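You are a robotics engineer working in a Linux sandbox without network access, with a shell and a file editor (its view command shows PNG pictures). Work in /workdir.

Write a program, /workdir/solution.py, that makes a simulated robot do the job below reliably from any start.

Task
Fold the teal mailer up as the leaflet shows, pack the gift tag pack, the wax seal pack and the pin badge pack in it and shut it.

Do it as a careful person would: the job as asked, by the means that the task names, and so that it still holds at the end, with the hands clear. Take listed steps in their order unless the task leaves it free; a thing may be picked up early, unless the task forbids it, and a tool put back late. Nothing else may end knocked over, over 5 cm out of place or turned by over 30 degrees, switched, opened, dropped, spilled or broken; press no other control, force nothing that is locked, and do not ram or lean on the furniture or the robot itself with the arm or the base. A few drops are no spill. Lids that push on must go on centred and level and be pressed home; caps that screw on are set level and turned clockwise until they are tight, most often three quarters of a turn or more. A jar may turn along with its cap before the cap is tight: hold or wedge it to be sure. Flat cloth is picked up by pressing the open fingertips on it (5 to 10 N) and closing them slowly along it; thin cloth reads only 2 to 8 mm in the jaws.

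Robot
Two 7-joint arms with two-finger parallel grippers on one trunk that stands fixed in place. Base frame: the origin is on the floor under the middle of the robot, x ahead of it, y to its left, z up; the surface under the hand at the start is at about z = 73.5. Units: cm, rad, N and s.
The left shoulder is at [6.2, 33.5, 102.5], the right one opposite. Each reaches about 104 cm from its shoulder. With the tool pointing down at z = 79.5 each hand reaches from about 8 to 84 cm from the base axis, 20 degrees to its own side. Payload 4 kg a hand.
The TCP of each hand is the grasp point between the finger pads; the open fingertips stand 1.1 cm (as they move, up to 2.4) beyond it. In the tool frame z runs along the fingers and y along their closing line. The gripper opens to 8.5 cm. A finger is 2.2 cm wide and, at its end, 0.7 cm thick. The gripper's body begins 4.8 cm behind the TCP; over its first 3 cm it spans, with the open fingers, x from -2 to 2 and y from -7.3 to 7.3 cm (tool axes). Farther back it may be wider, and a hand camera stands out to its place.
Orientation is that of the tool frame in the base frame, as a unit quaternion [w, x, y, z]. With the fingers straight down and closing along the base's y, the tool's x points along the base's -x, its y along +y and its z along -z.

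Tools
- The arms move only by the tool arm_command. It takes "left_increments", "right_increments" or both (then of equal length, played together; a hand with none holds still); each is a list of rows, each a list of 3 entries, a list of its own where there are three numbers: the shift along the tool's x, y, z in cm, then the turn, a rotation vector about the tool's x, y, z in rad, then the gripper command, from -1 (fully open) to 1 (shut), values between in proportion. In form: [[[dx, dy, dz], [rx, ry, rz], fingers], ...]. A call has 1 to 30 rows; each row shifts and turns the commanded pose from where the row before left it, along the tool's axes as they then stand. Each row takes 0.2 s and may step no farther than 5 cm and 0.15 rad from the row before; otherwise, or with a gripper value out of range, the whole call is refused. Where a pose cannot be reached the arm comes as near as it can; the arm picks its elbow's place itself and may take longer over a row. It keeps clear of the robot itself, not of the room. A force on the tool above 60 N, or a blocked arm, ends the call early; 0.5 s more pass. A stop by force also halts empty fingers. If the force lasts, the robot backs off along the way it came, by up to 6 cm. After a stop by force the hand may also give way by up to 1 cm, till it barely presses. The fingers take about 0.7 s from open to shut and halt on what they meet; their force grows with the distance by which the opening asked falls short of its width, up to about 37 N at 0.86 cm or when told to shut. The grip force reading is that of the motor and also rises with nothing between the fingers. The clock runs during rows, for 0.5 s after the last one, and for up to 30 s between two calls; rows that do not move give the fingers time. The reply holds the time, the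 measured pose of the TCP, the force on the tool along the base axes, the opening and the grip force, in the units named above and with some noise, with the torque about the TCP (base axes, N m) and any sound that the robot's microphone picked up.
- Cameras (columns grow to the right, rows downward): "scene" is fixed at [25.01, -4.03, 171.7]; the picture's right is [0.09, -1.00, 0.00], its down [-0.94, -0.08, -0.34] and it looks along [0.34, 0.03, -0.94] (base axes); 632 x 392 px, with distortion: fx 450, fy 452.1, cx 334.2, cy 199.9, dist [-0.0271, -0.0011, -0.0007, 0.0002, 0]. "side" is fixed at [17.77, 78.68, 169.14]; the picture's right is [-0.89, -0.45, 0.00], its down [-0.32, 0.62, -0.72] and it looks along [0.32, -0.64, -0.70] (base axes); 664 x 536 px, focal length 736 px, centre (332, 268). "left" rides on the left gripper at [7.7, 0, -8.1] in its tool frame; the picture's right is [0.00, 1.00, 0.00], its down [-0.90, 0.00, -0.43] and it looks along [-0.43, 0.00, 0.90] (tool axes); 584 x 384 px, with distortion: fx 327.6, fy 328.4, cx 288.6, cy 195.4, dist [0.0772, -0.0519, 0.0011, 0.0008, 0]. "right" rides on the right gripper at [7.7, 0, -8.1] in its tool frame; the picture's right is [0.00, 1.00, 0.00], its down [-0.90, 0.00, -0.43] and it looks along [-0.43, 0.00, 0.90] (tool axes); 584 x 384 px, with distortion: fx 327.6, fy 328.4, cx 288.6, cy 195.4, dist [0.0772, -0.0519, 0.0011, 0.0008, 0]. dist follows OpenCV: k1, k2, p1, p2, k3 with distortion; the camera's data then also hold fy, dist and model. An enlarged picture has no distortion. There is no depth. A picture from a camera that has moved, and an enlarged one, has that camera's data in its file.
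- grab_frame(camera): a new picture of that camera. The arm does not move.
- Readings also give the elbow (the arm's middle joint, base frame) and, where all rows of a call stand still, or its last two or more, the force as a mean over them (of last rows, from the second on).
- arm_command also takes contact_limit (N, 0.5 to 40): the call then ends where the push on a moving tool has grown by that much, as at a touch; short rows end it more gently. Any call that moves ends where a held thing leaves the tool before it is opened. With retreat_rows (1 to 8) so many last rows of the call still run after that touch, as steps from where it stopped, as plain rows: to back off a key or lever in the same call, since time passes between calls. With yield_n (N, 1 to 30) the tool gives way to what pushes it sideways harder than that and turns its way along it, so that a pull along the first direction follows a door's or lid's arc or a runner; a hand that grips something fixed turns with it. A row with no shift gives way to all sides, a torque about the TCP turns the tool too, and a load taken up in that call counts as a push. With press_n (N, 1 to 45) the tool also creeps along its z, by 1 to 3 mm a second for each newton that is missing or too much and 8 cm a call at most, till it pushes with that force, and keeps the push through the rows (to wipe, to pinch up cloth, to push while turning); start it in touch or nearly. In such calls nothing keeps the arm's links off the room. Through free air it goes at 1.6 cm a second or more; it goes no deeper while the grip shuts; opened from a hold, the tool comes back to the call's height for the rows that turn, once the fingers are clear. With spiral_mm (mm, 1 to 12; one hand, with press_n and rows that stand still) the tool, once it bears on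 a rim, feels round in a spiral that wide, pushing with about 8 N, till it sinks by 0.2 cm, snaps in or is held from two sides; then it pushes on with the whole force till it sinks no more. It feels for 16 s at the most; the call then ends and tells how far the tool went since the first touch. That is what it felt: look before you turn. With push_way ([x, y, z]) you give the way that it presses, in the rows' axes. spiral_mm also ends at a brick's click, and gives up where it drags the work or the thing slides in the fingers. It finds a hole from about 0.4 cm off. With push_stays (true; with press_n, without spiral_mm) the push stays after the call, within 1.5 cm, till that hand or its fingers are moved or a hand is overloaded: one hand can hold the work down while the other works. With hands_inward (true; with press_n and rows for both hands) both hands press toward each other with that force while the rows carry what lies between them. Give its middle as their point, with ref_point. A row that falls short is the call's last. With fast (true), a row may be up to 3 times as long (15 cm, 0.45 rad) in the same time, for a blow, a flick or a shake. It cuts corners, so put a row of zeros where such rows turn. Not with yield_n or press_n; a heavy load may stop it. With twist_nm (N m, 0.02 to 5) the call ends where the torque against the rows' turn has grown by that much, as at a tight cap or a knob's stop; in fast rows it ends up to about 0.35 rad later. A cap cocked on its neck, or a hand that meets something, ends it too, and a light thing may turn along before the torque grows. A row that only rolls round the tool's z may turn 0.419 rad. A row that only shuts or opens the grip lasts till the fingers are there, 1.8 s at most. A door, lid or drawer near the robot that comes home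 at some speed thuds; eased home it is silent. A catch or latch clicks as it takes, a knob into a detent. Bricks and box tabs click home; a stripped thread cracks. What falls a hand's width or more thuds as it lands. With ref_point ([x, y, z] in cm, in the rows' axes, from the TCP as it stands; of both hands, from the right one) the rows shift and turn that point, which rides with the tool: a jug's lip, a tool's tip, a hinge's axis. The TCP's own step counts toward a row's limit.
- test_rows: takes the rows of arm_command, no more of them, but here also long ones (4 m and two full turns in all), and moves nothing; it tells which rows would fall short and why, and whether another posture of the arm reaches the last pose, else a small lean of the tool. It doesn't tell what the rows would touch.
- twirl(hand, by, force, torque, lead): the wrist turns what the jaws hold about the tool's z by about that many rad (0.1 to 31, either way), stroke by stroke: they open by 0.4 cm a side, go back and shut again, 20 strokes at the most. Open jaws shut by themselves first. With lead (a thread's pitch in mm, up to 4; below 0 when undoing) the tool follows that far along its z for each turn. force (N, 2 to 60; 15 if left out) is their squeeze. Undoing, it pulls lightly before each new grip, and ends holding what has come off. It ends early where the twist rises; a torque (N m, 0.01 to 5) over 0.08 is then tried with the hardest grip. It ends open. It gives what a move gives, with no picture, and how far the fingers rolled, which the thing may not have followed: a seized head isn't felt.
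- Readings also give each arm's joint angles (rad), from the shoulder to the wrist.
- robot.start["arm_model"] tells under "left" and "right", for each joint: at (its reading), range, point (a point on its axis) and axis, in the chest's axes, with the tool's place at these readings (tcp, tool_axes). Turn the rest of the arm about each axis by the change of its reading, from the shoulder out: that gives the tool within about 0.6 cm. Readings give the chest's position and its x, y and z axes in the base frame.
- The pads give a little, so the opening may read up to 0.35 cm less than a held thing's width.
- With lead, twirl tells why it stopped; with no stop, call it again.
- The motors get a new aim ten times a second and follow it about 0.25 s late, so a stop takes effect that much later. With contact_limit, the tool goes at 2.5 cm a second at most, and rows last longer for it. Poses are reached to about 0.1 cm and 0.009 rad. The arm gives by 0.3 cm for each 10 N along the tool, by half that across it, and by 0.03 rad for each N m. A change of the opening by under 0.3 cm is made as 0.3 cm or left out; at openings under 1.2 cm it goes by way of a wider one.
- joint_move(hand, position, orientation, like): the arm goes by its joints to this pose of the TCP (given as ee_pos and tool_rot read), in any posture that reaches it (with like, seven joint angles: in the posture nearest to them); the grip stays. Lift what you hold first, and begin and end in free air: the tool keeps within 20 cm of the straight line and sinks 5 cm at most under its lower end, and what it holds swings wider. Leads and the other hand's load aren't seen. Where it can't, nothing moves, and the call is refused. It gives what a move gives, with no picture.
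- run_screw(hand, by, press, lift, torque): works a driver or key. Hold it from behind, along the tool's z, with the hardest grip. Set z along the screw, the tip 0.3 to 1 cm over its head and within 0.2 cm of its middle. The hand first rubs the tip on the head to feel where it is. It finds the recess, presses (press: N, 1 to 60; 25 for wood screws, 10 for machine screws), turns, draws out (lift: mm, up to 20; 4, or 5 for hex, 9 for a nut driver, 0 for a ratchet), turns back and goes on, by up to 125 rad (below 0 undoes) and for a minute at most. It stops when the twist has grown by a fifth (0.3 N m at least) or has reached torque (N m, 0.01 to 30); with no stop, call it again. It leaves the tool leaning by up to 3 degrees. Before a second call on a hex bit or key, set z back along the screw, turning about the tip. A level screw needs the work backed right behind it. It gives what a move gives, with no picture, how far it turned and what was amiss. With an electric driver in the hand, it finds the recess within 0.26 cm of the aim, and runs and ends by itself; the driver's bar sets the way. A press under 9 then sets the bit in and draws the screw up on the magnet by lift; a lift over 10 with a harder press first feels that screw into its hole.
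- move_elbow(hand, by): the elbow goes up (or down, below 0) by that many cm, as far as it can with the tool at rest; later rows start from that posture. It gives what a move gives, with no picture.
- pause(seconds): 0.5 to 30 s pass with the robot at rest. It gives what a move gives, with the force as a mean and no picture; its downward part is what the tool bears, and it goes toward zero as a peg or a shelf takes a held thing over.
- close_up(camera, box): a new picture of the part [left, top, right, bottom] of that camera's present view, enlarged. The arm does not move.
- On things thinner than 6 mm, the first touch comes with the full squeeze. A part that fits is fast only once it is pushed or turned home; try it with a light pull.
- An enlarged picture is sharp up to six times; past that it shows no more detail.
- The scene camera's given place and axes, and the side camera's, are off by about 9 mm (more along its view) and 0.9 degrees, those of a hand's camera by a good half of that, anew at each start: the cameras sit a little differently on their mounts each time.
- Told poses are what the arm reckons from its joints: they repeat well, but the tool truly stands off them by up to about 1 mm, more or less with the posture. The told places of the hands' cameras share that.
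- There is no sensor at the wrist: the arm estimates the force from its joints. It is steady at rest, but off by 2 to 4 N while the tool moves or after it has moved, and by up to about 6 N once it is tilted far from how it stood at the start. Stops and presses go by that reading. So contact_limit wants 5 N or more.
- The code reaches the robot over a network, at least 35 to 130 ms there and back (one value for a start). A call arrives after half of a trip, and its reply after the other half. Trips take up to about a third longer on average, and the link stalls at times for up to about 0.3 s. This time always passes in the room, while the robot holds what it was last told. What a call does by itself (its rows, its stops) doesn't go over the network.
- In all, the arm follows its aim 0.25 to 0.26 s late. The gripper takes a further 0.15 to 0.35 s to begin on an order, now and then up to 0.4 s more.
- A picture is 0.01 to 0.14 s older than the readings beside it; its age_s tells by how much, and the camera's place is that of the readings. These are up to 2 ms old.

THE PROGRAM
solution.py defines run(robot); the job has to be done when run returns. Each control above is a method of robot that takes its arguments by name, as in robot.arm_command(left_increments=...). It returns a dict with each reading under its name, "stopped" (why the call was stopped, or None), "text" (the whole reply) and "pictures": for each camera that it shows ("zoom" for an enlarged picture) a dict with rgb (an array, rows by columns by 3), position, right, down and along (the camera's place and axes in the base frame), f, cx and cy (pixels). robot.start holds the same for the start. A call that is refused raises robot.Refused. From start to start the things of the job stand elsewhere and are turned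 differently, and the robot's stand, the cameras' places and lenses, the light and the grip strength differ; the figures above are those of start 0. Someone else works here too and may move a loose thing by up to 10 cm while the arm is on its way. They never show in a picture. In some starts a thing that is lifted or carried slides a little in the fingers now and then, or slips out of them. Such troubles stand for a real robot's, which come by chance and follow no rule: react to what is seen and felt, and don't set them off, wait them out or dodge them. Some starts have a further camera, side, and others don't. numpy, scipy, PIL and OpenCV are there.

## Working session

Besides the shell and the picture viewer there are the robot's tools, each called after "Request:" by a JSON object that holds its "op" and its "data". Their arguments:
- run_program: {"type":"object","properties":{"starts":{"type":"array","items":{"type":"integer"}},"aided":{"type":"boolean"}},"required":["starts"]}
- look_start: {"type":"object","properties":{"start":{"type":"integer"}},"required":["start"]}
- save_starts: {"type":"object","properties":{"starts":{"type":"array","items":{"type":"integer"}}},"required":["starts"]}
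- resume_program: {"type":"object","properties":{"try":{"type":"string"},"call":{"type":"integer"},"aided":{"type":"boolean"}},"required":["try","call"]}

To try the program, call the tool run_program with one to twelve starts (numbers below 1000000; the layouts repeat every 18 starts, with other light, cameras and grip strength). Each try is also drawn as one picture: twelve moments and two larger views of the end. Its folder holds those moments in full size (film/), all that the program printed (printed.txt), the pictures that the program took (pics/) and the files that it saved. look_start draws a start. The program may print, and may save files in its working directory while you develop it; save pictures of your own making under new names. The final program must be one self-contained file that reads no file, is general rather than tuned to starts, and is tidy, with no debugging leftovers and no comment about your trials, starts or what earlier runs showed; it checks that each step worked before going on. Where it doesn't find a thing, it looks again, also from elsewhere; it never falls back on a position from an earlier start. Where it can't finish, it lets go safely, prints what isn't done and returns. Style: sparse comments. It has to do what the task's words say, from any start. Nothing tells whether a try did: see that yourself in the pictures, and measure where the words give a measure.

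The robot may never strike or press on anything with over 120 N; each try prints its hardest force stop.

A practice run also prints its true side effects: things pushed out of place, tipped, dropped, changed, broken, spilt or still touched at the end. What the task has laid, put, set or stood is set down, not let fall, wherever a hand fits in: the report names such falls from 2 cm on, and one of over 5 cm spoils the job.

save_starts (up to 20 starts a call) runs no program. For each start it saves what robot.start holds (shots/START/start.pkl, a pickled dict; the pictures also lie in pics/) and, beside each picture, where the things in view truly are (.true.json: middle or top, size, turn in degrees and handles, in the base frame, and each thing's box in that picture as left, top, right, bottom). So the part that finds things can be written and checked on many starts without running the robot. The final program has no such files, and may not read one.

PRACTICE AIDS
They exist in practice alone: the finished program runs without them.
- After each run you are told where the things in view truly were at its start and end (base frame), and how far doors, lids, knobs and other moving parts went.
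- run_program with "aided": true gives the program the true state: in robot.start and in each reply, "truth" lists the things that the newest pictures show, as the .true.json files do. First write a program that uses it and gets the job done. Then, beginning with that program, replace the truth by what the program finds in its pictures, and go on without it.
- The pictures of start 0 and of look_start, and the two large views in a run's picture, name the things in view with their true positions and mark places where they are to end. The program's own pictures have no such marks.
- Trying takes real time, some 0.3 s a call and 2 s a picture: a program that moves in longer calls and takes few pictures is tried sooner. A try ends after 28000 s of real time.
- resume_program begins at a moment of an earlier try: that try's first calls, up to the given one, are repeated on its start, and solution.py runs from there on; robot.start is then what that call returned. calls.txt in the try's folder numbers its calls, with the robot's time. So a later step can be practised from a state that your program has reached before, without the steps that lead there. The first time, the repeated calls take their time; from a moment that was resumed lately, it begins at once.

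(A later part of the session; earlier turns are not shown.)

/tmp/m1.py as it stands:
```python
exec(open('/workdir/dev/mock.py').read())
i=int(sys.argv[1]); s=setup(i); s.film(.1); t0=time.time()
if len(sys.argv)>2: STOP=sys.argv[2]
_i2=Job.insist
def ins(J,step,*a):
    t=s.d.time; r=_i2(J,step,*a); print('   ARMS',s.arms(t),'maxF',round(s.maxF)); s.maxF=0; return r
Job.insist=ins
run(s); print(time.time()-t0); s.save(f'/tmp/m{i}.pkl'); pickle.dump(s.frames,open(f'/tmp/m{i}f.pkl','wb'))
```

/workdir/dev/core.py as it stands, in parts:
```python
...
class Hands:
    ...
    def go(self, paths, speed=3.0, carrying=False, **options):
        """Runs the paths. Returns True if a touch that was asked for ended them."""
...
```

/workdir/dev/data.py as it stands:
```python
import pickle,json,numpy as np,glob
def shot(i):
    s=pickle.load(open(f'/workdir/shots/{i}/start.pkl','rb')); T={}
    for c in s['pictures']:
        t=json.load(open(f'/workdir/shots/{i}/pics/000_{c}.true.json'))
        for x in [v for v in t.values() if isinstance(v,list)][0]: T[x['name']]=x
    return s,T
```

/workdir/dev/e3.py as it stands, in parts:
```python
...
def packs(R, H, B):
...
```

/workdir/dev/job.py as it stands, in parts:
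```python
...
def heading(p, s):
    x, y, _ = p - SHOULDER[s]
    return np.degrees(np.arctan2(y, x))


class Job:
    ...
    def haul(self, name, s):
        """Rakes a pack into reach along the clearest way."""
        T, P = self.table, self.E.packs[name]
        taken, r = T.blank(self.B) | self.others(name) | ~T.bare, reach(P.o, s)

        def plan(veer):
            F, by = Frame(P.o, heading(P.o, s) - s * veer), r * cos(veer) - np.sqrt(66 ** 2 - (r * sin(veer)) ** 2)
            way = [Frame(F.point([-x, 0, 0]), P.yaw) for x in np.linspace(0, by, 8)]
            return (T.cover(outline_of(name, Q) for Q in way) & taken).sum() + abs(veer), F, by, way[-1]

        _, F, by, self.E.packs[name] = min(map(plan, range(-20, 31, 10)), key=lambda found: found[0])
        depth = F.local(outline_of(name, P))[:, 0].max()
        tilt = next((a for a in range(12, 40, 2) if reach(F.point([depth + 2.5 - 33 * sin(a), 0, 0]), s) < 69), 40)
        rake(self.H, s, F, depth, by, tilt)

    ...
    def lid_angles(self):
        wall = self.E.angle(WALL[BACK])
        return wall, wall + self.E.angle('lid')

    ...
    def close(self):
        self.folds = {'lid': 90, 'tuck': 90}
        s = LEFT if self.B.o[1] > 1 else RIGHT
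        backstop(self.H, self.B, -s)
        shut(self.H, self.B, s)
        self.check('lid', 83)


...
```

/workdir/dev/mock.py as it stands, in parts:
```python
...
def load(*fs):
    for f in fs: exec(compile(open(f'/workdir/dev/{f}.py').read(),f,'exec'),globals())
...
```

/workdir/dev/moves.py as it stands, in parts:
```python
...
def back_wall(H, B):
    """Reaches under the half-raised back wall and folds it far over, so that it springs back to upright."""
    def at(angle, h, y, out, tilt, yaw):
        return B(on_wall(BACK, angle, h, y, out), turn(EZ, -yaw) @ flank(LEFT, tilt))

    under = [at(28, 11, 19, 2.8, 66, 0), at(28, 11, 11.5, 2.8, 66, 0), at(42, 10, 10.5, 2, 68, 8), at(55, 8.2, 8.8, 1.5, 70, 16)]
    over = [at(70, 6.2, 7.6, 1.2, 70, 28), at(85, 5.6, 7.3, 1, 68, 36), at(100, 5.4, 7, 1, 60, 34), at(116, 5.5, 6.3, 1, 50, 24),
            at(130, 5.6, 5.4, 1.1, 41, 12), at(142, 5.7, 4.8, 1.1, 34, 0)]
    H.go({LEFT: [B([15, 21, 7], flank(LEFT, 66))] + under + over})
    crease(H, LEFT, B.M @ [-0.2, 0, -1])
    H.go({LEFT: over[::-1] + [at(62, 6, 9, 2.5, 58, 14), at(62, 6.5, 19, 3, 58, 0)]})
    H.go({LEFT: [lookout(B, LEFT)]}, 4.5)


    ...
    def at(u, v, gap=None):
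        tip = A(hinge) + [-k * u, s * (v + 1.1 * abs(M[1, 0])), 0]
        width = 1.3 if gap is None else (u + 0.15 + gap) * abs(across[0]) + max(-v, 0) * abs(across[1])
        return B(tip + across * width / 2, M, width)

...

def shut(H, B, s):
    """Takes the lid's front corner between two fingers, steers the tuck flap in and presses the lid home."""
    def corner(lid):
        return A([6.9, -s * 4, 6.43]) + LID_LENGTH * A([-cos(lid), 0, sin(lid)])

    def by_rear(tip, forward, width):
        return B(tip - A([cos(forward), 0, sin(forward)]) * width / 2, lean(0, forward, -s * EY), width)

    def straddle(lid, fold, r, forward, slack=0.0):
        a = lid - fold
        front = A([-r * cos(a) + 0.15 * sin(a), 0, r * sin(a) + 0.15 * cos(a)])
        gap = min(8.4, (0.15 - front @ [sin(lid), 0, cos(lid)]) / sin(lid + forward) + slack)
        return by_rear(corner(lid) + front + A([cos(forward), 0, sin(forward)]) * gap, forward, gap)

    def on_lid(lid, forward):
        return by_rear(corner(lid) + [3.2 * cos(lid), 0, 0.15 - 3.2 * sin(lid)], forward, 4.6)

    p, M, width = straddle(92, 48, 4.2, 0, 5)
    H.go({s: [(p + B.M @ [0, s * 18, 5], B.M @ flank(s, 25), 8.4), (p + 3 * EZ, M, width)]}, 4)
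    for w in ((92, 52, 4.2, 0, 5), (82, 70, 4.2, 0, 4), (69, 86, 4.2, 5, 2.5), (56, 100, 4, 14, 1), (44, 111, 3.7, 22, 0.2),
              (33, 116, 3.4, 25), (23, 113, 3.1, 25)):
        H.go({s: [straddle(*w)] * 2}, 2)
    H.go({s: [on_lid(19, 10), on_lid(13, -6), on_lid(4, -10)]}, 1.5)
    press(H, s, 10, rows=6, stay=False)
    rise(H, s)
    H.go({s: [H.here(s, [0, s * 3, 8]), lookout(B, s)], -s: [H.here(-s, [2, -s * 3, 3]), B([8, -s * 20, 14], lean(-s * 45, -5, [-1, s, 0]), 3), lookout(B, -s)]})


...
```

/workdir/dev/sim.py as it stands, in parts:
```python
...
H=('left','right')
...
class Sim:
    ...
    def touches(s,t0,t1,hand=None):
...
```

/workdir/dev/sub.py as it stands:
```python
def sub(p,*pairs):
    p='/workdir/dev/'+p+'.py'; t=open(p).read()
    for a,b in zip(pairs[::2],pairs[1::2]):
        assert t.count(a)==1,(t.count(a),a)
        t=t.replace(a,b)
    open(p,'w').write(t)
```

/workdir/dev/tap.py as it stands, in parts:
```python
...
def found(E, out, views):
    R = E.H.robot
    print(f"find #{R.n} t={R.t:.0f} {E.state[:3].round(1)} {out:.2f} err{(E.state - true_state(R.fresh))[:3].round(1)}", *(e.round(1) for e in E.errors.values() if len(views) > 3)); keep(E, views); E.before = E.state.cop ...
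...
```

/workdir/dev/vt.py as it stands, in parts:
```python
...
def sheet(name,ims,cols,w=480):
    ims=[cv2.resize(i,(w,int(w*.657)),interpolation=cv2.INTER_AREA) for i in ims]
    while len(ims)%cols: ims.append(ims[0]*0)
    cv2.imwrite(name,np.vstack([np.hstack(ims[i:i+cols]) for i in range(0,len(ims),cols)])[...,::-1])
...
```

```bash
cd /workdir && cat > /tmp/m2.py <<'E'
exec(open('/workdir/dev/mock.py').read())
s=Sim.load('/tmp/m4.pkl'); s.frames=pickle.load(open('/tmp/m4f.pkl','rb'))
s.touches(329,346); s.touches(351,372)
s.args=((50.5,9,0),)+s.args[1:]
s.sheet('/workdir/v/a.png',views=((-50,5,25),),n=8,t0=333,t1=343,f=480,at=(0,0,12),size=(360,300))
E
python3 /tmp/m2.py
```

```text
329.1 | 337.1 l:pad0-tf | 337.9 | 339.3 l:pad1-tf | 340.6 l:pad1-tf r:pad0-bw | 341.5 l:pad1-tf | 341.8 | 
351.1 | 358.6 l:pad0-tf | 361.1 l:pad0-tf r:pad0-bw | 363.5 l:pad0-tf l:pad1-l r:pad0-bw | 364.5 l:pad0-tf r:pad0-bw | 364.7 l:pad0-tf l:pad1-l r:pad0-bw | 365.4 l:pad1-l | 365.5 l:pad0-tf l:pad1-l | 365.7 l:pad1-l | 368.6 | 
```

View /workdir/v/a.png

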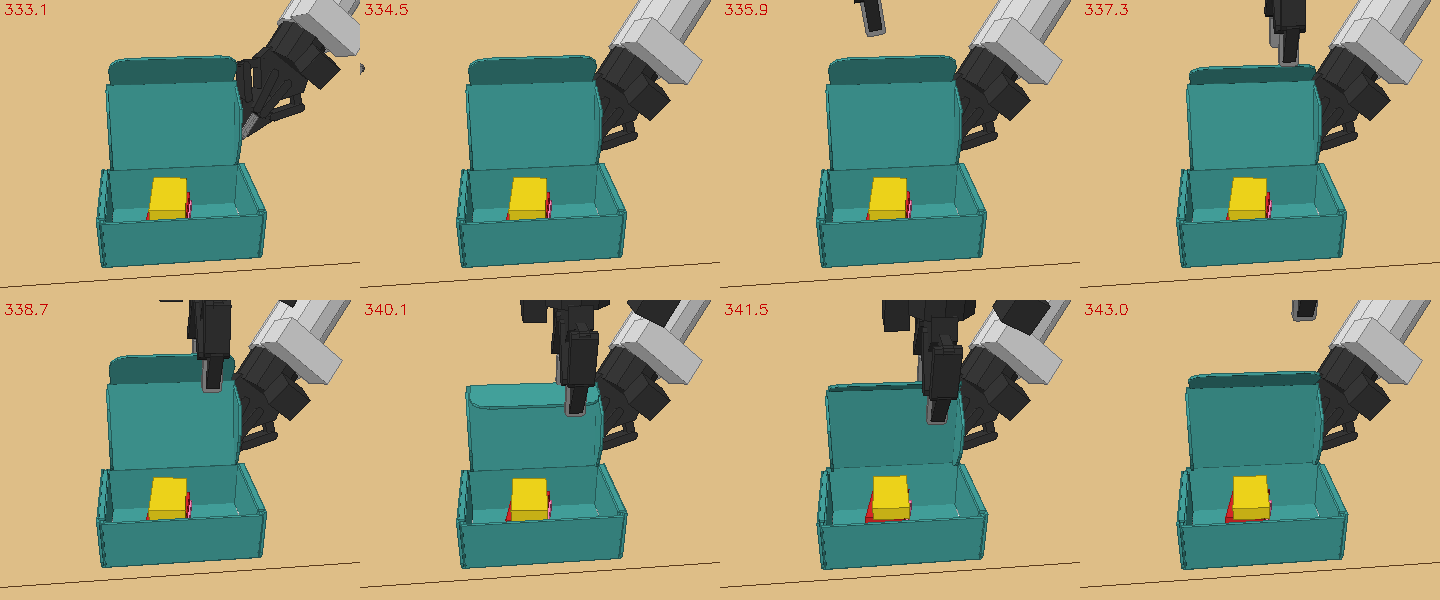

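```bash
cd /workdir && python3 - <<'E'
exec(open('dev/sub.py').read())
sub('moves',"def shut(H, B, s):","def shut(H, B, s, opened):",
"straddle(92, 48, 4.2, 0, 5)","straddle(opened, 48, 4.2, 0, 5)",
'''    for w in ((92, 52, 4.2, 0, 5), (82, 70, 4.2, 0, 4), (69, 86, 4.2, 5, 2.5), (56, 100, 4, 14, 1), (44, 111, 3.7, 22, 0.2),
              (33, 116, 3.4, 25), (23, 113, 3.1, 25)):
        H.go({s: [straddle(*w)] * 2}, 2)
''','''    for lid, *rest in ((opened, 52, 4.2, 0, 5), (82, 70, 4.2, 0, 4), (69, 86, 4.2, 5, 2.5), (56, 100, 4, 14, 1),
                       (44, 111, 3.7, 22, 0.2), (33, 116, 3.4, 25), (23, 113, 3.1, 25)):
        H.go({s: [straddle(min(lid, opened), *rest)] * 2}, 2)
''',
"at(55, 8.2, 8.8, 1.5, 70, 16)]","at(55, 8.2, 8.8, 1.5, 70, 14)]",
"at(70, 6.2, 7.6, 1.2, 70, 28), at(85, 5.6, 7.3, 1, 68, 36), at(100, 5.4, 7, 1, 60, 34)","at(70, 6.2, 7.6, 1.2, 69, 23), at(85, 5.6, 7.3, 1, 66, 30), at(100, 5.4, 7, 1, 60, 31)")
sub('job',"shut(self.H, self.B, s)","shut(self.H, self.B, s, 182 - self.lid_angles()[1])")
E
cat > /tmp/g.sh <<'E'
grep -E "ARMS|==|Trou|Not|edge|The|end |Error|line" $1 | cut -c1-170 | sed -E 's/ +/ /g; s/q6min//g; s/q7max//g; s/q4max//g' | grep -vE "short 0.[0-2]@.*short 0.[0-2]@" | grep -vE "^== (ear|survey)" | tr '\n' ';' ; echo
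E
timeout 500 python3 /tmp/m1.py 13 > /tmp/o13.txt 2>&1 & timeout 500 python3 /tmp/m1.py 4 > /tmp/o4.txt 2>&1; wait; sh /tmp/g.sh /tmp/o4.txt; sh /tmp/g.sh /tmp/o13.txt
cat > /tmp/m2.py <<'E'
exec(open('/workdir/dev/mock.py').read())
s=Sim.load('/tmp/m4.pkl'); s.frames=pickle.load(open('/tmp/m4f.pkl','rb'))
s.touches(63,80,'left')
E
python3 /tmp/m2.py
for p in "0 1 2 3 5 6 7 9" "10 11 12 14 15 16 17"; do (for i in $p; do timeout 200 python3 /tmp/m1.py $i back > /tmp/o$i.txt 2>&1; done) & done; wait
for i in 0 1 2 3 5 6 7 9 10 11 12 13 14 15 16 17; do echo "$i: $(sed '/== back/q' /tmp/o$i.txt | grep -vE "survey|find|^==|park.lower" | sed -E 's/err.*//; s/np.float64//g; s/q6min[^;]*//g; s/#[0-9]+ //; s/spot approach //; s/1.00//; s/ +/ /g; s/ARMS l: short 0.0@[0-9.]* ; r: short 0.0@[0-9.]* ;//' | tr '\n' ';' | cut -c1-420)"; done
```

```text
edge 42.875 stretch (np.float64(-27.0), np.float64(44.5)) goal [50.5 9. ];== arrange #5 t=9;== back #23 t=43;== front #39 t=80;== side (-1,) #68 t=140;Trouble: no hold of the front wall;== side (1,) #105 t=202;== pack ('gift tag pack',) #128 t=240;== pack ('wax seal pack',) #142 t=266;== pack ('pin badge pack',) #156 t=289;== flaps #170 t=312;== close #183 t=340;The mailer is folded, packed and shut.;end 363.5 [50.8,9.1,0] bw=87 fw=82 lbe=90 lfe=90 liw=93 llw=93 low=89 lwt=86 lid=95 rbe=90 rfe=90 riw=90 rlw=95 row=89 rwt=89 tf=82;
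edge 45.375 stretch (np.float64(-38.5), np.float64(36.25)) goal [50.5 0.7];== arrange #5 t=9; ARMS l: short 0.0@38.2  0.66  2.69  1.75; r: short 3.9@17.4  0.63  3.05  1.73; arm gap 28.0@67.0 maxF 30;== back #43 t=73;== front #59 t=110;== side (-1,) #88 t=170;== side (1,) #118 t=220;== pack ('gift tag pack',) #141 t=258;== pack ('wax seal pack',) #155 t=282;== pack ('pin badge pack',) #169 t=306;== flaps #183 t=328;== close #196 t=357;The mailer is folded, packed and shut.;end 380.0 [52.5,0.9,0] bw=87 fw=82 lbe=90 lfe=90 liw=93 llw=93 low=89 lwt=86 lid=95 rbe=90 rfe=90 riw=90 rlw=95 row=89 rwt=89 tf=82;
63.0 | 65.3 l:pad0-llw | 65.5 l:foll0-llw | 65.6 | 65.7 l:foll0-llw l:inner0-llw | 65.8 l:inner0-llw l:pad0-llw | 65.9 | 66.3 l:pad0-llw | 66.4 l:foll0-bw l:pad0-l l:pad0-llw | 66.5 l:foll0-bw l:foll0-llw | 66.8 l:foll0-bw l:foll0-l | 67.0 l:foll0-l | 67.1 l:foll0-bw l:foll0-l | 67.3 | 67.4 l:foll0-bw l:pad0-bw | 67.6 l:pad0-bw | 70.6 l:inner0-lbe l:pad0-bw | 72.8 l:pad0-bw | 74.1 | 74.2 l:pad0-bw | 74.3 l:foll0-bw l:outer0-llw | 74.5 | 
0: edge 38.875 stretch ((-43.25), (31.5)) goal [47.88 -6.4 ];  arm gap 45.0@0.2 maxF 0; gif [48.7 21.3] 104 ;look t=25 [56.6 -6.4 -2. ] ; wax [ 52.8 -34.2] 76 ;look t=41 [56.6 -6.4 -2. ] ;look t=51 [48.1 -6.4 0. ] ;  arm gap 28.0@49.2 maxF 28;
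1: edge 44.125 stretch ((-37.75), (35.75)) goal [50.5 2.6];  arm gap 45.0@0.2 maxF 0; gif [55.3 30.1] 140 ;look t=26 [61.4 2.6 25. ] ; wax [ 48.6 -21.6] 86 ;look t=42 [61.4 2.6 25. ] ;look t=53 [51.2 2.5 4. ] ;look t=62 [50.4 2.7 1. ] ;  arm gap 27.9@47.8 maxF 34;
2: edge 38.375 stretch ((-47.25), (25.5)) goal [47.38 -8.2 ];  arm gap 45.0@0.2 maxF 0; gif [49.2 17.7] 3 ;look t=24 [56.8 -8.2 35. ] ; wax [ 65. -34.3] 142 ;look t=39 [56.8 -8.2 35. ] ;look t=50 [48.6 -8.2 7. ] ;look t=59 [47.6 -8.2 2. ] ;  arm gap 27.9@44.4 maxF 34;
3: edge 40.625 stretch ((-38.5), (34.5)) goal [49.62 -1. ];  arm gap 45.0@0.2 maxF 0; pin [ 75.5 -23.2] 86 ; pin [ 72.1 -23.9] 98 ;look t=24 [54.8 -1. -1. ] ; gif [45.9 23.4] 98 ;look t=40 [54.8 -1. -1. ] ; wax [ 45. -24.2] 81 ;look t=56 [54.8 -1. -1. ] ;look t=65 [49.6 -1. 0. ] ;  arm gap 28.0@63.4 maxF 22;
5: edge 39.875 stretch ((-38.75), (35.0)) goal [48.88 0.6 ];  arm gap 45.0@0.2 maxF 0; pin [ 81.3 -25.3] 160 ; pin [ 72.8 -26.3] 142 ;look t=24 [ 54.4 0.6 -25. ] ; gif [50.4 27.6] 24 ;look t=39 [ 54.4 0.6 -25. ] ;look t=50 [50. 0.6 -7. ] ;look t=59 [49.1 0.6 -2. ] ;  arm gap 27.9@45.0 maxF 29;
6: edge 43.125 stretch ((-32.75), (41.5)) goal [50.5 4.5];  arm gap 45.0@0.2 maxF 0; pin [ 78.4 -13.7] 124 ; pin [ 70.4 -15.3] 105 ;look t=25 [56. 4.5 6. ] ; gif [66.2 27.3] 99 ;look t=41 [56. 4.5 6. ] ; pin [ 70.4 -15.3] 105 ;look t=56 [56. 4.5 6. ] ;look t=65 [50.5 4.5 1. ] ;  arm gap 28.0@58.8 maxF 26;
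7: edge 39.875 stretch ((-42.25), (30.5)) goal [48.88 -6.25];  arm gap 45.0@0.2 maxF 0; pin [ 77.9 -27.4] 151 ; pin [ 73.1 -26.6] 140 ;look t=25 [ 55.2 -11.8 13. ] ; gif [54.4 20.5] 126 ;look t=41 [ 55.2 -11.8 13. ] ; wax [ 45.5 -33.2] 98 ;look t=57 [ 55.2 -11.8 13. ] ;look t=68 [49. -6.4 1. ] ;  arm gap 27.9@63.4 maxF 25;
9: edge 41.125 stretch ((-41.75), (33.25)) goal [50.12 -5.75];  arm gap 45.0@0.2 maxF 0; gif [73.8 13.2] 45 ; gif [70.5 14. ] 67 ;look t=24 [49.4 -8.1 -5. ] ; pin [ 77.8 -27.4] 72 ; pin [ 73. -28.1] 95 ;look t=40 [49.4 -8.1 -5. ] ; gif [70.5 14. ] 67 ;look t=54 [49.4 -8.1 -5. ] ;look t=65 [50.2 -5.5 0. ] ;  arm gap 28.0@61.4 maxF 22;
10: edge 36.125 stretch ((-42.75), (30.75)) goal [45.12 -3.9 ];  arm gap 45.0@0.2 maxF 0; gif [40.7 24.9] 108 ;look t=25 [49.5 -3.9 4. ] ; wax [ 38.9 -29.4] 60 ;look t=41 [49.5 -3.9 4. ] ;look t=51 [45. -3.9 1. ] ;  arm gap 28.0@49.2 maxF 28;
11: edge 39.875 stretch ((-38.0), (35.75)) goal [48.88 -0.4 ];  arm gap 45.0@0.2 maxF 0; wax [ 78.6 -29.1] 44 ; wax [ 73.3 -30.2] 50 ;look t=26 [56.9 -0.4 -6. ] ; pin [ 78.5 -20.5] 12 ; pin [ 70.8 -21.6] 10 ;look t=41 [56.9 -0.4 -6. ] ;look t=53 [49. -0.4 -1. ] ;  arm gap 28.0@51.0 maxF 25;
12: edge 44.875 stretch ((-38.5), (36.0)) goal [50.5 -0.1];  arm gap 45.0@0.2 maxF 0; gif [78.3 25.8] 169 ; gif [71.9 28.3] 164 ;look t=23 [ 59. -0.1 -20. ] ; pin [ 79.3 -24.2] 23 ; pin [ 72.6 -26. ] 41 ;look t=37 [ 59. -0.1 -20. ] ;look t=47 [50.9 -0. -3. ] ;look t=56 [50.3 -0.2 0. ] ;  arm gap 27.9@43.0 maxF 32;
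13: edge 45.375 stretch ((-38.5), (36.25)) goal [50.5 0.7];  arm gap 45.0@0.2 maxF 0; pin [ 83.3 -14.3] 178 ; pin [ 71.1 -23.4] 148 ; pin [ 71.1 -23.4] 148 ;look t=28 [60. 1. 8.] ; gif [55.2 29.5] 107 ;look t=44 [60. 1. 8.] ; wax [ 53.8 -25.8] 43 ;look t=62 [60. 1. 8.] ;look t=73 [50.7 0.6 1. ] ; ARMS l: short 0.0@38.2 ; r: short 3.9@17.4 ; arm gap 28.0@67.0 maxF 30;
14: edge 39.625 stretch ((-37.75), (35.5)) goal [48.62 2.9 ];  arm gap 45.0@0.2 maxF 0; pin [ 76.4 -22.1] 128 ; pin [ 72.6 -22.5] 99 ; pin [ 72.6 -22.5] 99 ;look t=26 [ 52.2 2.9 -20. ] ; gif [47. 29.5] 125 ;look t=43 [ 52.2 2.9 -20. ] ;look t=53 [49.6 2.9 -6. ] ;look t=62 [48.6 2.9 -2. ] ;  arm gap 27.9@48.8 maxF 27;
15: edge 35.625 stretch ((-32.5), (40.5)) goal [44.62 3.5 ];  arm gap 45.0@0.2 maxF 0; wax [ 75.8 -17.1] 121 ; wax [ 71. -17.8] 103 ;look t=25 [45.5 -1.9 -3. ] ; gif [47.4 29. ] 88 ;look t=40 [45.5 -1.9 -3. ] ;look t=51 [44.6 3.6 0. ] ;  arm gap 28.0@46.6 maxF 26;
16: edge 44.625 stretch ((-38.0), (35.0)) goal [50.5 3.7];  arm gap 45.0@0.2 maxF 0; gif [52.2 28.1] 146 ;look t=25 [ 60.3 3.7 -15. ] ; wax [ 58. -24.5] 148 ;look t=40 [ 60.3 3.7 -15. ] ;look t=50 [50.8 3.8 -2. ] ;  arm gap 28.0@46.0 maxF 31;
17: edge 44.375 stretch ((-43.0), (30.25)) goal [50.5 -2. ];  arm gap 45.0@0.2 maxF 0; pin [ 78. -31.6] 47 ; pin [ 73.5 -33.2] 57 ;look t=26 [60.8 -2. 33. ] ;look t=40 [51.1 -2.1 4. ] ;look t=49 [50.3 -1.9 1. ] ;  arm gap 27.9@34.6 maxF 32;
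```

```bash
cd /workdir && python3 - <<'E'
exec(open('dev/sub.py').read())
sub('job',"min(map(plan, range(-20, 31, 10)), key=lambda found: found[0])","min(map(plan, veers), key=lambda found: found[0])",
'''        _, F, by, self.E.packs[name] =''','''        veers = [veer for veer in range(-20, 31, 10) if veer <= max(0, 35 + s * heading(P.o, s))]
        _, F, by, self.E.packs[name] =''')
E
cp /tmp/m1.py dev/m1.py; cp /tmp/g.sh dev/g.sh; ./B tap
```

```text
1347 solution.py
```

Request:
{"op": "run_program", "data": {"starts": [0,2,4,8,12,15], "aided": true}}

```text
start 0: the program ran to its end; ended at 619 s after 423 calls; force stops 0; side effects: none; picture: runs/023_start0/film.png
truly, at the start (base frame, cm): teal mailer middle [56.6, -6.4, 73.6], turned -92.0 degrees; gift tag pack middle [48.7, 21.3, 74.3], turned 104.0 degrees; teal mailer inside top [57.0, -6.5, 73.8], turned -92.0 degrees; wax seal pack middle [52.8, -34.2, 74.3], turned -104.0 degrees; pin badge pack middle [69.5, -28.7, 74.3], turned -68.0 degrees; teal mailer left outer wall middle [57.0, 6.1, 73.6], turned to -0.0 degrees (shut 90.0, open 0.0); teal mailer left wall top middle [57.2, 9.5, 73.6], turned to 0.0 degrees (shut 90.0, open 0.0); teal mailer right inner wall middle [55.9, -25.8, 73.6], turned to 0.0 degrees (shut 90.0, open 0.0); teal mailer left front ear middle [48.1, 5.5, 73.6], turned to -0.0 degrees (shut 90.0, open 0.0); teal mailer right front ear middle [47.3, -17.7, 73.6], turned to -0.0 degrees (shut 90.0, open 0.0); teal mailer left inner wall middle [57.3, 13.0, 73.6], turned to 0.0 degrees (shut 90.0, open 0.0); teal mailer right wall top middle [56.1, -22.4, 73.6], turned to 0.0 degrees (shut 90.0, open 0.0); folded white t-shirt middle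 [57.1, -50.9, 78.7], turned -90.0 degrees; teal mailer left back ear middle [65.9, 4.9, 73.6], turned to 0.0 degrees (shut 90.0, open 0.0); teal mailer right outer wall middle [56.2, -18.9, 73.6], turned to -0.0 degrees (shut 90.0, open 0.0); teal mailer front wall middle [47.6, -6.1, 73.6], turned to 0.0 degrees (shut 90.0, open 0.0)
truly, at the end (base frame, cm): teal mailer middle [54.9, -8.5, 73.6], turned -80.0 degrees; gift tag pack middle [55.3, -7.6, 74.6], turned 4.0 degrees; teal mailer inside top [55.3, -8.4, 73.8], turned -80.0 degrees; wax seal pack middle [55.4, -8.5, 76.2], turned 9.0 degrees; pin badge pack middle [55.8, -8.7, 77.8], turned 9.0 degrees; teal mailer left wall top middle [53.4, 0.4, 80.0], turned to 80.6 degrees (shut 90.0, open 0.0); teal mailer right wall top middle [56.4, -17.4, 80.0], turned to 80.4 degrees (shut 90.0, open 0.0); teal mailer left outer wall middle [53.3, 0.7, 76.8], turned to 89.6 degrees (shut 90.0, open 0.0); teal mailer left back ear middle [56.6, 1.0, 76.6], turned to 89.5 degrees (shut 90.0, open 0.0); teal mailer left inner wall middle [53.4, 0.0, 77.0], turned to 98.7 degrees (shut 90.0, open 0.0); teal mailer left lid wing middle [53.7, -0.9, 77.4], turned to 103.0 degrees (shut 90.0, open 0.0); teal mailer left front ear middle [50.1, -0.1, 76.7], turned to 89.5 degrees (shut 90.0, open 0.0); teal mailer right outer wall middle [56.5, -17.7, 76.8], turned to 89.6 degrees (shut 90.0, open 0.0); teal mailer right back ear middle [59.6, -16.8, 76.6], turned to 89.5 degrees (shut 90.0, open 0.0); teal mailer right inner wall middle [56.3, -17.0, 77.0], turned to 98.9 degrees (shut 90.0, open 0.0); teal mailer right lid wing middle [56.3, -16.0, 77.4], turned to 103.2 degrees (shut 90.0, open 0.0)
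truly, parts that move: teal mailer left outer wall turns from 90 (shut) to 0 (open) degrees: -0 at the start, -10 to 90.5 on the way, 89.6 at the end; teal mailer left wall top turns from 90 (shut) to 0 (open) degrees: 0 at the start, -0.4 to 99.4 on the way, 80.6 at the end; teal mailer right inner wall turns from 90 (shut) to 0 (open) degrees: 0 at the start, 0 to 99.4 on the way, 98.9 at the end; teal mailer left front ear turns from 90 (shut) to 0 (open) degrees: -0 at the start, -50.5 to 172 on the way, 89.5 at the end; teal mailer right front ear turns from 90 (shut) to 0 (open) degrees: -0 at the start, -50.5 to 172 on the way, 89.5 at the end; teal mailer left inner wall turns from 90 (shut) to 0 (open) degrees: 0 at the start, 0 to 107.3 on the way, 98.7 at the end; teal mailer right wall top turns from 90 (shut) to 0 (open) degrees: 0 at the start, -0.6 to 98.8 on the way, 80.4 at the end; teal mailer left back ear turns from 90 (shut) to 0 (open) degrees: 0 at the start, -35 to 170.5 on the way, 89.5 at the end

start 2: the program ran to its end; ended at 488 s after 321 calls; force stops 0; side effects: none; picture: runs/023_start2/film.png
truly, at the start (base frame, cm): teal mailer middle [56.8, -8.2, 73.6], turned -55.0 degrees; gift tag pack middle [49.2, 17.7, 74.3], turned 3.0 degrees; teal mailer inside top [57.1, -8.0, 73.8], turned -55.0 degrees; wax seal pack middle [65.0, -34.3, 74.3], turned -38.0 degrees; pin badge pack middle [75.6, -33.6, 74.3], turned 96.0 degrees; teal mailer left back ear middle [57.5, 6.4, 73.6], turned to 0.0 degrees (shut 90.0, open 0.0); teal mailer left wall top middle [47.7, 4.9, 73.6], turned to 0.0 degrees (shut 90.0, open 0.0); teal mailer left inner wall middle [45.7, 7.7, 73.6], turned to 0.0 degrees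 (shut 90.0, open 0.0); teal mailer left outer wall middle [49.7, 2.1, 73.6], turned to -0.0 degrees (shut 90.0, open 0.0); teal mailer left lid wing middle [65.6, 10.7, 73.6], turned to 0.0 degrees (shut 90.0, open 0.0); teal mailer back wall middle [64.3, -3.0, 73.6], turned to -0.0 degrees (shut 90.0, open 0.0); teal mailer left front ear middle [42.9, -3.7, 73.6], turned to -0.0 degrees (shut 90.0, open 0.0); teal mailer lid middle [71.5, 2.0, 73.6], turned to -0.0 degrees (shut 90.0, open 0.0); folded white t-shirt middle [57.1, -55.9, 78.7], turned -90.0 degrees; teal mailer right front ear middle [56.1, -22.8, 73.6], turned to -0.0 degrees (shut 90.0, open 0.0); teal mailer front wall middle [49.4, -13.3, 73.6], turned to 0.0 degrees (shut 90.0, open 0.0)
truly, at the end (base frame, cm): teal mailer middle [50.2, -8.9, 73.6], turned -90.0 degrees; gift tag pack middle [50.8, -8.7, 74.6], turned 0.0 degrees; teal mailer inside top [50.6, -8.9, 73.8], turned -90.0 degrees; wax seal pack middle [50.8, -9.2, 76.2], turned -2.0 degrees; pin badge pack middle [50.5, -9.1, 77.8], turned 179.0 degrees; teal mailer left wall top middle [50.1, 0.1, 80.0], turned to 80.0 degrees (shut 90.0, open 0.0); teal mailer right wall top middle [50.2, -18.0, 80.0], turned to 80.2 degrees (shut 90.0, open 0.0); teal mailer left outer wall middle [50.1, 0.4, 76.8], turned to 89.6 degrees (shut 90.0, open 0.0); teal mailer right outer wall middle [50.2, -18.3, 76.8], turned to 89.6 degrees (shut 90.0, open 0.0); teal mailer right front ear middle [46.8, -18.0, 76.7], turned to 89.5 degrees (shut 90.0, open 0.0); teal mailer left inner wall middle [50.1, -0.3, 77.0], turned to 99.3 degrees (shut 90.0, open 0.0); teal mailer left lid wing middle [50.2, -0.7, 77.4], turned to 89.1 degrees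 (shut 90.0, open 0.0); teal mailer left front ear middle [46.8, 0.1, 76.7], turned to 89.5 degrees (shut 90.0, open 0.0); teal mailer right inner wall middle [50.2, -17.6, 77.0], turned to 99.1 degrees (shut 90.0, open 0.0); teal mailer left back ear middle [53.3, 0.1, 76.6], turned to 89.5 degrees (shut 90.0, open 0.0); teal mailer right lid wing middle [50.2, -16.6, 77.4], turned to 102.7 degrees (shut 90.0, open 0.0)
truly, parts that move: teal mailer left back ear turns from 90 (shut) to 0 (open) degrees: 0 at the start, -31.6 to 171.4 on the way, 89.5 at the end; teal mailer left wall top turns from 90 (shut) to 0 (open) degrees: 0 at the start, -0.5 to 99.4 on the way, 80 at the end; teal mailer left inner wall turns from 90 (shut) to 0 (open) degrees: 0 at the start, 0 to 109.5 on the way, 99.3 at the end; teal mailer left outer wall turns from 90 (shut) to 0 (open) degrees: -0 at the start, -10.3 to 90.5 on the way, 89.6 at the end; teal mailer left lid wing turns from 90 (shut) to 0 (open) degrees: 0 at the start, -0.9 to 168.1 on the way, 89.1 at the end; teal mailer back wall turns from 90 (shut) to 0 (open) degrees: -0 at the start, -0 to 150.3 on the way, 91.2 at the end; teal mailer left front ear turns from 90 (shut) to 0 (open) degrees: -0 at the start, -43.2 to 172 on the way, 89.5 at the end; teal mailer lid turns from 90 (shut) to 0 (open) degrees: -0 at the start, -5.2 to 91.1 on the way, 91.1 at the end

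start 4: the program ran to its end; ended at 528 s after 336 calls; force stops 0; side effects: none; picture: runs/023_start4/film.png
truly, at the start (base frame, cm): teal mailer middle [56.6, 4.8, 73.6], turned -106.0 degrees; gift tag pack middle [64.3, 37.4, 74.3], turned 115.0 degrees; teal mailer inside top [57.0, 4.7, 73.8], turned -106.0 degrees; wax seal pack middle [63.1, -18.0, 74.3], turned 123.0 degrees; pin badge pack middle [87.7, -16.4, 74.3], turned 68.0 degrees; teal mailer right inner wall middle [51.2, -13.8, 73.6], turned to 0.0 degrees (shut 90.0, open 0.0); teal mailer right wall top middle [52.2, -10.5, 73.6], turned to 0.0 degrees (shut 90.0, open 0.0); teal mailer right outer wall middle [53.1, -7.2, 73.6], turned to -0.0 degrees (shut 90.0, open 0.0); teal mailer right back ear middle [61.9, -8.8, 73.6], turned to 0.0 degrees (shut 90.0, open 0.0); folded white t-shirt middle [62.1, -35.9, 78.7], turned -90.0 degrees; teal mailer right front ear middle [44.8, -3.8, 73.6], turned to -0.0 degrees (shut 90.0, open 0.0); folded white t-shirt middle [62.7, -36.5, 76.6], turned -89.0 degrees; teal mailer left front ear middle [51.3, 18.5, 73.6], turned to -0.0 degrees (shut 90.0, open 0.0); folded white t-shirt middle [63.0, -36.0, 74.5], turned -91.0 degrees; teal mailer right lid wing middle [71.0, -10.3, 73.6], turned to 0.0 degrees (shut 90.0, open 0.0); teal mailer left inner wall middle [62.0, 23.5, 73.6], turned to 0.0 degrees (shut 90.0, open 0.0)
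truly, at the end (base frame, cm): teal mailer middle [53.1, 8.0, 73.6], turned -91.0 degrees; gift tag pack middle [53.6, 8.3, 74.6], turned -2.0 degrees; teal mailer inside top [53.5, 8.0, 73.8], turned -91.0 degrees; wax seal pack middle [53.8, 7.8, 76.2], turned 178.0 degrees; pin badge pack middle [53.7, 7.8, 77.8], turned 179.0 degrees; teal mailer right wall top middle [52.9, -1.0, 80.0], turned to 80.1 degrees (shut 90.0, open 0.0); teal mailer left wall top middle [53.3, 17.1, 80.0], turned to 80.4 degrees (shut 90.0, open 0.0); teal mailer right outer wall middle [52.9, -1.3, 76.8], turned to 89.6 degrees (shut 90.0, open 0.0); teal mailer left outer wall middle [53.3, 17.4, 76.8], turned to 89.6 degrees (shut 90.0, open 0.0); teal mailer left front ear middle [50.0, 17.1, 76.7], turned to 89.5 degrees (shut 90.0, open 0.0); teal mailer right front ear middle [49.6, -0.9, 76.7], turned to 89.5 degrees (shut 90.0, open 0.0); teal mailer right inner wall middle [52.9, -0.6, 77.0], turned to 99.2 degrees (shut 90.0, open 0.0); teal mailer left lid wing middle [53.4, 16.3, 77.4], turned to 89.1 degrees (shut 90.0, open 0.0); teal mailer left inner wall middle [53.3, 16.7, 77.0], turned to 98.9 degrees (shut 90.0, open 0.0); teal mailer right lid wing middle [53.0, 0.4, 77.4], turned to 102.8 degrees (shut 90.0, open 0.0); teal mailer right back ear middle [56.1, -1.0, 76.6], turned to 89.5 degrees (shut 90.0, open 0.0)
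truly, parts that move: teal mailer right inner wall turns from 90 (shut) to 0 (open) degrees: 0 at the start, 0 to 110.3 on the way, 99.2 at the end; teal mailer right wall top turns from 90 (shut) to 0 (open) degrees: 0 at the start, -2.5 to 99.4 on the way, 80.1 at the end; teal mailer right outer wall turns from 90 (shut) to 0 (open) degrees: -0 at the start, -2.2 to 90.9 on the way, 89.6 at the end; teal mailer right back ear turns from 90 (shut) to 0 (open) degrees: 0 at the start, -33.2 to 170.7 on the way, 89.5 at the end; teal mailer right front ear turns from 90 (shut) to 0 (open) degrees: -0 at the start, -49.7 to 172 on the way, 89.5 at the end; teal mailer left front ear turns from 90 (shut) to 0 (open) degrees: -0 at the start, -49.7 to 172 on the way, 89.5 at the end; teal mailer right lid wing turns from 90 (shut) to 0 (open) degrees: 0 at the start, 0 to 172 on the way, 102.8 at the end; teal mailer left inner wall turns from 90 (shut) to 0 (open) degrees: 0 at the start, -0.2 to 109 on the way, 98.9 at the end

start 8: the program ran to its end; ended at 454 s after 299 calls; force stops 0; side effects: none; picture: runs/023_start8/film.png
truly, at the start (base frame, cm): teal mailer middle [45.2, -2.8, 73.6], turned -85.0 degrees; gift tag pack middle [40.5, 25.2, 74.3], turned -15.0 degrees; teal mailer inside top [45.6, -2.7, 73.8], turned -85.0 degrees; wax seal pack middle [61.8, -23.1, 74.3], turned 89.0 degrees; pin badge pack middle [73.5, -19.3, 74.3], turned 100.0 degrees; teal mailer left inner wall middle [43.5, 16.6, 73.6], turned to 0.0 degrees (shut 90.0, open 0.0); teal mailer left back ear middle [53.1, 9.6, 73.6], turned to 0.0 degrees (shut 90.0, open 0.0); teal mailer left wall top middle [43.8, 13.2, 73.6], turned to 0.0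 degrees (shut 90.0, open 0.0); teal mailer left outer wall middle [44.1, 9.7, 73.6], turned to -0.0 degrees (shut 90.0, open 0.0); teal mailer left lid wing middle [62.3, 9.3, 73.6], turned to 0.0 degrees (shut 90.0, open 0.0); teal mailer left front ear middle [35.3, 8.0, 73.6], turned to -0.0 degrees (shut 90.0, open 0.0); teal mailer back wall middle [54.3, -2.0, 73.6], turned to -0.0 degrees (shut 90.0, open 0.0); teal mailer lid middle [63.1, -1.2, 73.6], turned to -0.0 degrees (shut 90.0, open 0.0); teal mailer right inner wall middle [47.0, -22.1, 73.6], turned to 0.0 degrees (shut 90.0, open 0.0); folded white t-shirt middle [52.1, -45.9, 78.7], turned -90.0 degrees; teal mailer right wall top middle [46.7, -18.7, 73.6], turned to 0.0 degrees (shut 90.0, open 0.0)
truly, at the end (base frame, cm): teal mailer middle [47.2, -2.4, 73.6], turned -86.0 degrees; gift tag pack middle [47.7, -2.3, 74.6], turned 3.0 degrees; teal mailer inside top [47.6, -2.4, 73.8], turned -86.0 degrees; wax seal pack middle [47.8, -2.5, 76.2], turned -176.0 degrees; pin badge pack middle [47.6, -2.5, 77.8], turned -176.0 degrees; teal mailer right wall top middle [47.8, -11.4, 80.0], turned to 79.9 degrees (shut 90.0, open 0.0); teal mailer left wall top middle [46.7, 6.6, 80.0], turned to 80.7 degrees (shut 90.0, open 0.0); teal mailer right outer wall middle [47.8, -11.7, 76.8], turned to 89.6 degrees (shut 90.0, open 0.0); teal mailer left outer wall middle [46.7, 6.9, 76.8], turned to 89.6 degrees (shut 90.0, open 0.0); teal mailer right front ear middle [44.5, -11.6, 76.7], turned to 89.5 degrees (shut 90.0, open 0.0); teal mailer right inner wall middle [47.8, -11.0, 77.0], turned to 99.3 degrees (shut 90.0, open 0.0); teal mailer left inner wall middle [46.7, 6.2, 77.0], turned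 to 98.5 degrees (shut 90.0, open 0.0); teal mailer left lid wing middle [46.8, 5.8, 77.4], turned to 89.8 degrees (shut 90.0, open 0.0); teal mailer left front ear middle [43.4, 6.4, 76.7], turned to 89.5 degrees (shut 90.0, open 0.0); teal mailer right lid wing middle [47.8, -10.1, 77.4], turned to 102.7 degrees (shut 90.0, open 0.0); teal mailer left back ear middle [49.9, 6.8, 76.6], turned to 89.5 degrees (shut 90.0, open 0.0)
truly, parts that move: teal mailer left inner wall turns from 90 (shut) to 0 (open) degrees: 0 at the start, 0 to 110.1 on the way, 98.5 at the end; teal mailer left back ear turns from 90 (shut) to 0 (open) degrees: 0 at the start, -36.4 to 170 on the way, 89.5 at the end; teal mailer left wall top turns from 90 (shut) to 0 (open) degrees: 0 at the start, -0.5 to 99.5 on the way, 80.7 at the end; teal mailer left outer wall turns from 90 (shut) to 0 (open) degrees: -0 at the start, -12.3 to 90.5 on the way, 89.6 at the end; teal mailer left lid wing turns from 90 (shut) to 0 (open) degrees: 0 at the start, -0.9 to 172 on the way, 89.8 at the end; teal mailer left front ear turns from 90 (shut) to 0 (open) degrees: -0 at the start, -48.8 to 172 on the way, 89.5 at the end; teal mailer back wall turns from 90 (shut) to 0 (open) degrees: -0 at the start, -0 to 151.1 on the way, 91.1 at the end; teal mailer lid turns from 90 (shut) to 0 (open) degrees: -0 at the start, -5.7 to 91.3 on the way, 91.3 at the end

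start 12: the program ran to its end; ended at 442 s after 371 calls; force stops 0; side effects: none; picture: runs/023_start12/film.png
truly, at the start (base frame, cm): teal mailer middle [59.0, -0.1, 73.6], turned -110.0 degrees; gift tag pack middle [78.3, 25.8, 74.3], turned -11.0 degrees; teal mailer inside top [59.4, -0.3, 73.8], turned -110.0 degrees; wax seal pack middle [64.7, -27.5, 74.3], turned -43.0 degrees; pin badge pack middle [79.3, -24.2, 74.3], turned 23.0 degrees; teal mailer left front ear middle [54.7, 13.9, 73.6], turned to -0.0 degrees (shut 90.0, open 0.0); teal mailer left outer wall middle [63.3, 11.6, 73.6], turned to -0.0 degrees (shut 90.0, open 0.0); teal mailer front wall middle [50.5, 3.0, 73.6], turned to 0.0 degrees (shut 90.0, open 0.0); teal mailer left wall top middle [64.5, 14.9, 73.6], turned to 0.0 degrees (shut 90.0, open 0.0); teal mailer left inner wall middle [65.7, 18.1, 73.6], turned to 0.0 degrees (shut 90.0, open 0.0); teal mailer right inner wall middle [52.3, -18.3, 73.6], turned to 0.0 degrees (shut 90.0, open 0.0); teal mailer left back ear middle [71.4, 7.7, 73.6], turned to 0.0 degrees (shut 90.0, open 0.0); teal mailer right wall top middle [53.5, -15.1, 73.6], turned to 0.0 degrees (shut 90.0, open 0.0); folded white t-shirt middle [62.1, -45.9, 78.7], turned -90.0 degrees; teal mailer right outer wall middle [54.7, -11.8, 73.6], turned to -0.0 degrees (shut 90.0, open 0.0); teal mailer right front ear middle [46.6, -7.9, 73.6], turned to -0.0 degrees (shut 90.0, open 0.0)
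truly, at the end (base frame, cm): teal mailer middle [59.0, -0.1, 73.6], turned -110.0 degrees; gift tag pack middle [78.3, 25.8, 74.3], turned -11.0 degrees; teal mailer inside top [59.4, -0.3, 73.8], turned -110.0 degrees; wax seal pack middle [64.7, -27.5, 74.3], turned -43.0 degrees; pin badge pack middle [72.4, -25.9, 74.3], turned 40.0 degrees; teal mailer right inner wall middle [52.3, -18.3, 73.6], turned to 0.0 degrees (shut 90.0, open 0.0); teal mailer left inner wall middle [65.7, 18.1, 73.6], turned to 0.0 degrees (shut 90.0, open 0.0); teal mailer right wall top middle [53.5, -15.1, 73.6], turned to 0.0 degrees (shut 90.0, open 0.0); teal mailer left wall top middle [64.5, 14.9, 73.6], turned to 0.0 degrees (shut 90.0, open 0.0); teal mailer right outer wall middle [54.7, -11.8, 73.6], turned to -0.0 degrees (shut 90.0, open 0.0); teal mailer left outer wall middle [63.3, 11.6, 73.6], turned to -0.0 degrees (shut 90.0, open 0.0); teal mailer right back ear middle [63.4, -14.1, 73.6], turned to 0.0 degrees (shut 90.0, open 0.0); teal mailer left front ear middle [54.7, 13.9, 73.6], turned to -0.0 degrees (shut 90.0, open 0.0); teal mailer right front ear middle [46.6, -7.9, 73.6], turned to -0.0 degrees (shut 90.0, open 0.0); teal mailer left back ear middle [71.4, 7.7, 73.6], turned to 0.0 degrees (shut 90.0, open 0.0); teal mailer right lid wing middle [72.3, -16.2, 73.6], turned to 0.0 degrees (shut 90.0, open 0.0)
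truly, parts that move: teal mailer left front ear turns from 90 (shut) to 0 (open) degrees: -0 at the start, -0 to -0 on the way, -0 at the end; teal mailer left outer wall turns from 90 (shut) to 0 (open) degrees: -0 at the start, -0 to -0 on the way, -0 at the end; teal mailer front wall turns from 90 (shut) to 0 (open) degrees: 0 at the start, 0 to 0 on the way, 0 at the end; teal mailer left wall top turns from 90 (shut) to 0 (open) degrees: 0 at the start, 0 to 0 on the way, 0 at the end; teal mailer left inner wall turns from 90 (shut) to 0 (open) degrees: 0 at the start, 0 to 0 on the way, 0 at the end; teal mailer right inner wall turns from 90 (shut) to 0 (open) degrees: 0 at the start, 0 to 0 on the way, 0 at the end; teal mailer left back ear turns from 90 (shut) to 0 (open) degrees: 0 at the start, 0 to 0 on the way, 0 at the end; teal mailer right wall top turns from 90 (shut) to 0 (open) degrees: 0 at the start, 0 to 0 on the way, 0 at the end

start 15: the program ran to its end; ended at 431 s after 281 calls; force stops 0; side effects: none; picture: runs/023_start15/film.png
truly, at the start (base frame, cm): teal mailer middle [45.5, -1.9, 73.6], turned -93.0 degrees; gift tag pack middle [47.4, 29.0, 74.3], turned 88.0 degrees; teal mailer inside top [45.9, -1.9, 73.8], turned -93.0 degrees; wax seal pack middle [75.8, -17.1, 74.3], turned -59.0 degrees; pin badge pack middle [56.3, -23.8, 74.3], turned -46.0 degrees; teal mailer right wall top middle [44.5, -17.8, 73.6], turned to 0.0 degrees (shut 90.0, open 0.0); teal mailer right inner wall middle [44.3, -21.3, 73.6], turned to 0.0 degrees (shut 90.0, open 0.0); teal mailer right back ear middle [53.7, -14.0, 73.6], turned to 0.0 degrees (shut 90.0, open 0.0); teal mailer right outer wall middle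 [44.7, -14.4, 73.6], turned to -0.0 degrees (shut 90.0, open 0.0); teal mailer left outer wall middle [46.2, 10.6, 73.6], turned to -0.0 degrees (shut 90.0, open 0.0); teal mailer left wall top middle [46.4, 14.1, 73.6], turned to 0.0 degrees (shut 90.0, open 0.0); folded white t-shirt middle [52.1, -40.9, 78.7], turned -90.0 degrees; teal mailer right lid wing middle [62.8, -13.4, 73.6], turned to 0.0 degrees (shut 90.0, open 0.0); teal mailer left inner wall middle [46.6, 17.5, 73.6], turned to 0.0 degrees (shut 90.0, open 0.0); teal mailer left front ear middle [37.2, 10.2, 73.6], turned to -0.0 degrees (shut 90.0, open 0.0); teal mailer right front ear middle [35.9, -13.0, 73.6], turned to -0.0 degrees (shut 90.0, open 0.0)
truly, at the end (base frame, cm): teal mailer middle [47.5, 3.5, 73.6], turned -92.0 degrees; gift tag pack middle [48.4, 3.6, 74.6], turned -2.0 degrees; teal mailer inside top [47.9, 3.5, 73.8], turned -92.0 degrees; wax seal pack middle [48.0, 3.0, 76.2], turned -2.0 degrees; pin badge pack middle [47.8, 3.3, 77.8], turned -1.0 degrees; teal mailer left wall top middle [47.8, 12.5, 80.0], turned to 80.3 degrees (shut 90.0, open 0.0); teal mailer right wall top middle [47.2, -5.5, 80.0], turned to 80.2 degrees (shut 90.0, open 0.0); teal mailer left outer wall middle [47.8, 12.8, 76.8], turned to 89.6 degrees (shut 90.0, open 0.0); teal mailer left front ear middle [44.5, 12.6, 76.7], turned to 89.5 degrees (shut 90.0, open 0.0); teal mailer right outer wall middle [47.2, -5.9, 76.8], turned to 89.6 degrees (shut 90.0, open 0.0); teal mailer left lid wing middle [47.9, 11.7, 77.4], turned to 89.1 degrees (shut 90.0, open 0.0); teal mailer left inner wall middle [47.8, 12.1, 77.0], turned to 98.9 degrees (shut 90.0, open 0.0); teal mailer right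 front ear middle [43.9, -5.4, 76.7], turned to 89.5 degrees (shut 90.0, open 0.0); teal mailer right inner wall middle [47.2, -5.2, 77.0], turned to 99.1 degrees (shut 90.0, open 0.0); teal mailer left back ear middle [51.0, 12.4, 76.6], turned to 89.5 degrees (shut 90.0, open 0.0); teal mailer right lid wing middle [47.3, -4.2, 77.4], turned to 102.7 degrees (shut 90.0, open 0.0)
truly, parts that move: teal mailer right wall top turns from 90 (shut) to 0 (open) degrees: 0 at the start, -0.5 to 98.8 on the way, 80.2 at the end; teal mailer right inner wall turns from 90 (shut) to 0 (open) degrees: 0 at the start, 0 to 100.6 on the way, 99.1 at the end; teal mailer right back ear turns from 90 (shut) to 0 (open) degrees: 0 at the start, -37.7 to 169.3 on the way, 89.5 at the end; teal mailer right outer wall turns from 90 (shut) to 0 (open) degrees: -0 at the start, -0.3 to 91.1 on the way, 89.6 at the end; teal mailer left outer wall turns from 90 (shut) to 0 (open) degrees: -0 at the start, -12.8 to 90.4 on the way, 89.6 at the end; teal mailer left wall top turns from 90 (shut) to 0 (open) degrees: 0 at the start, -0.5 to 98.6 on the way, 80.3 at the end; teal mailer right lid wing turns from 90 (shut) to 0 (open) degrees: 0 at the start, 0 to 172 on the way, 102.7 at the end; teal mailer left inner wall turns from 90 (shut) to 0 (open) degrees: 0 at the start, 0 to 100.2 on the way, 98.9 at the end
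```

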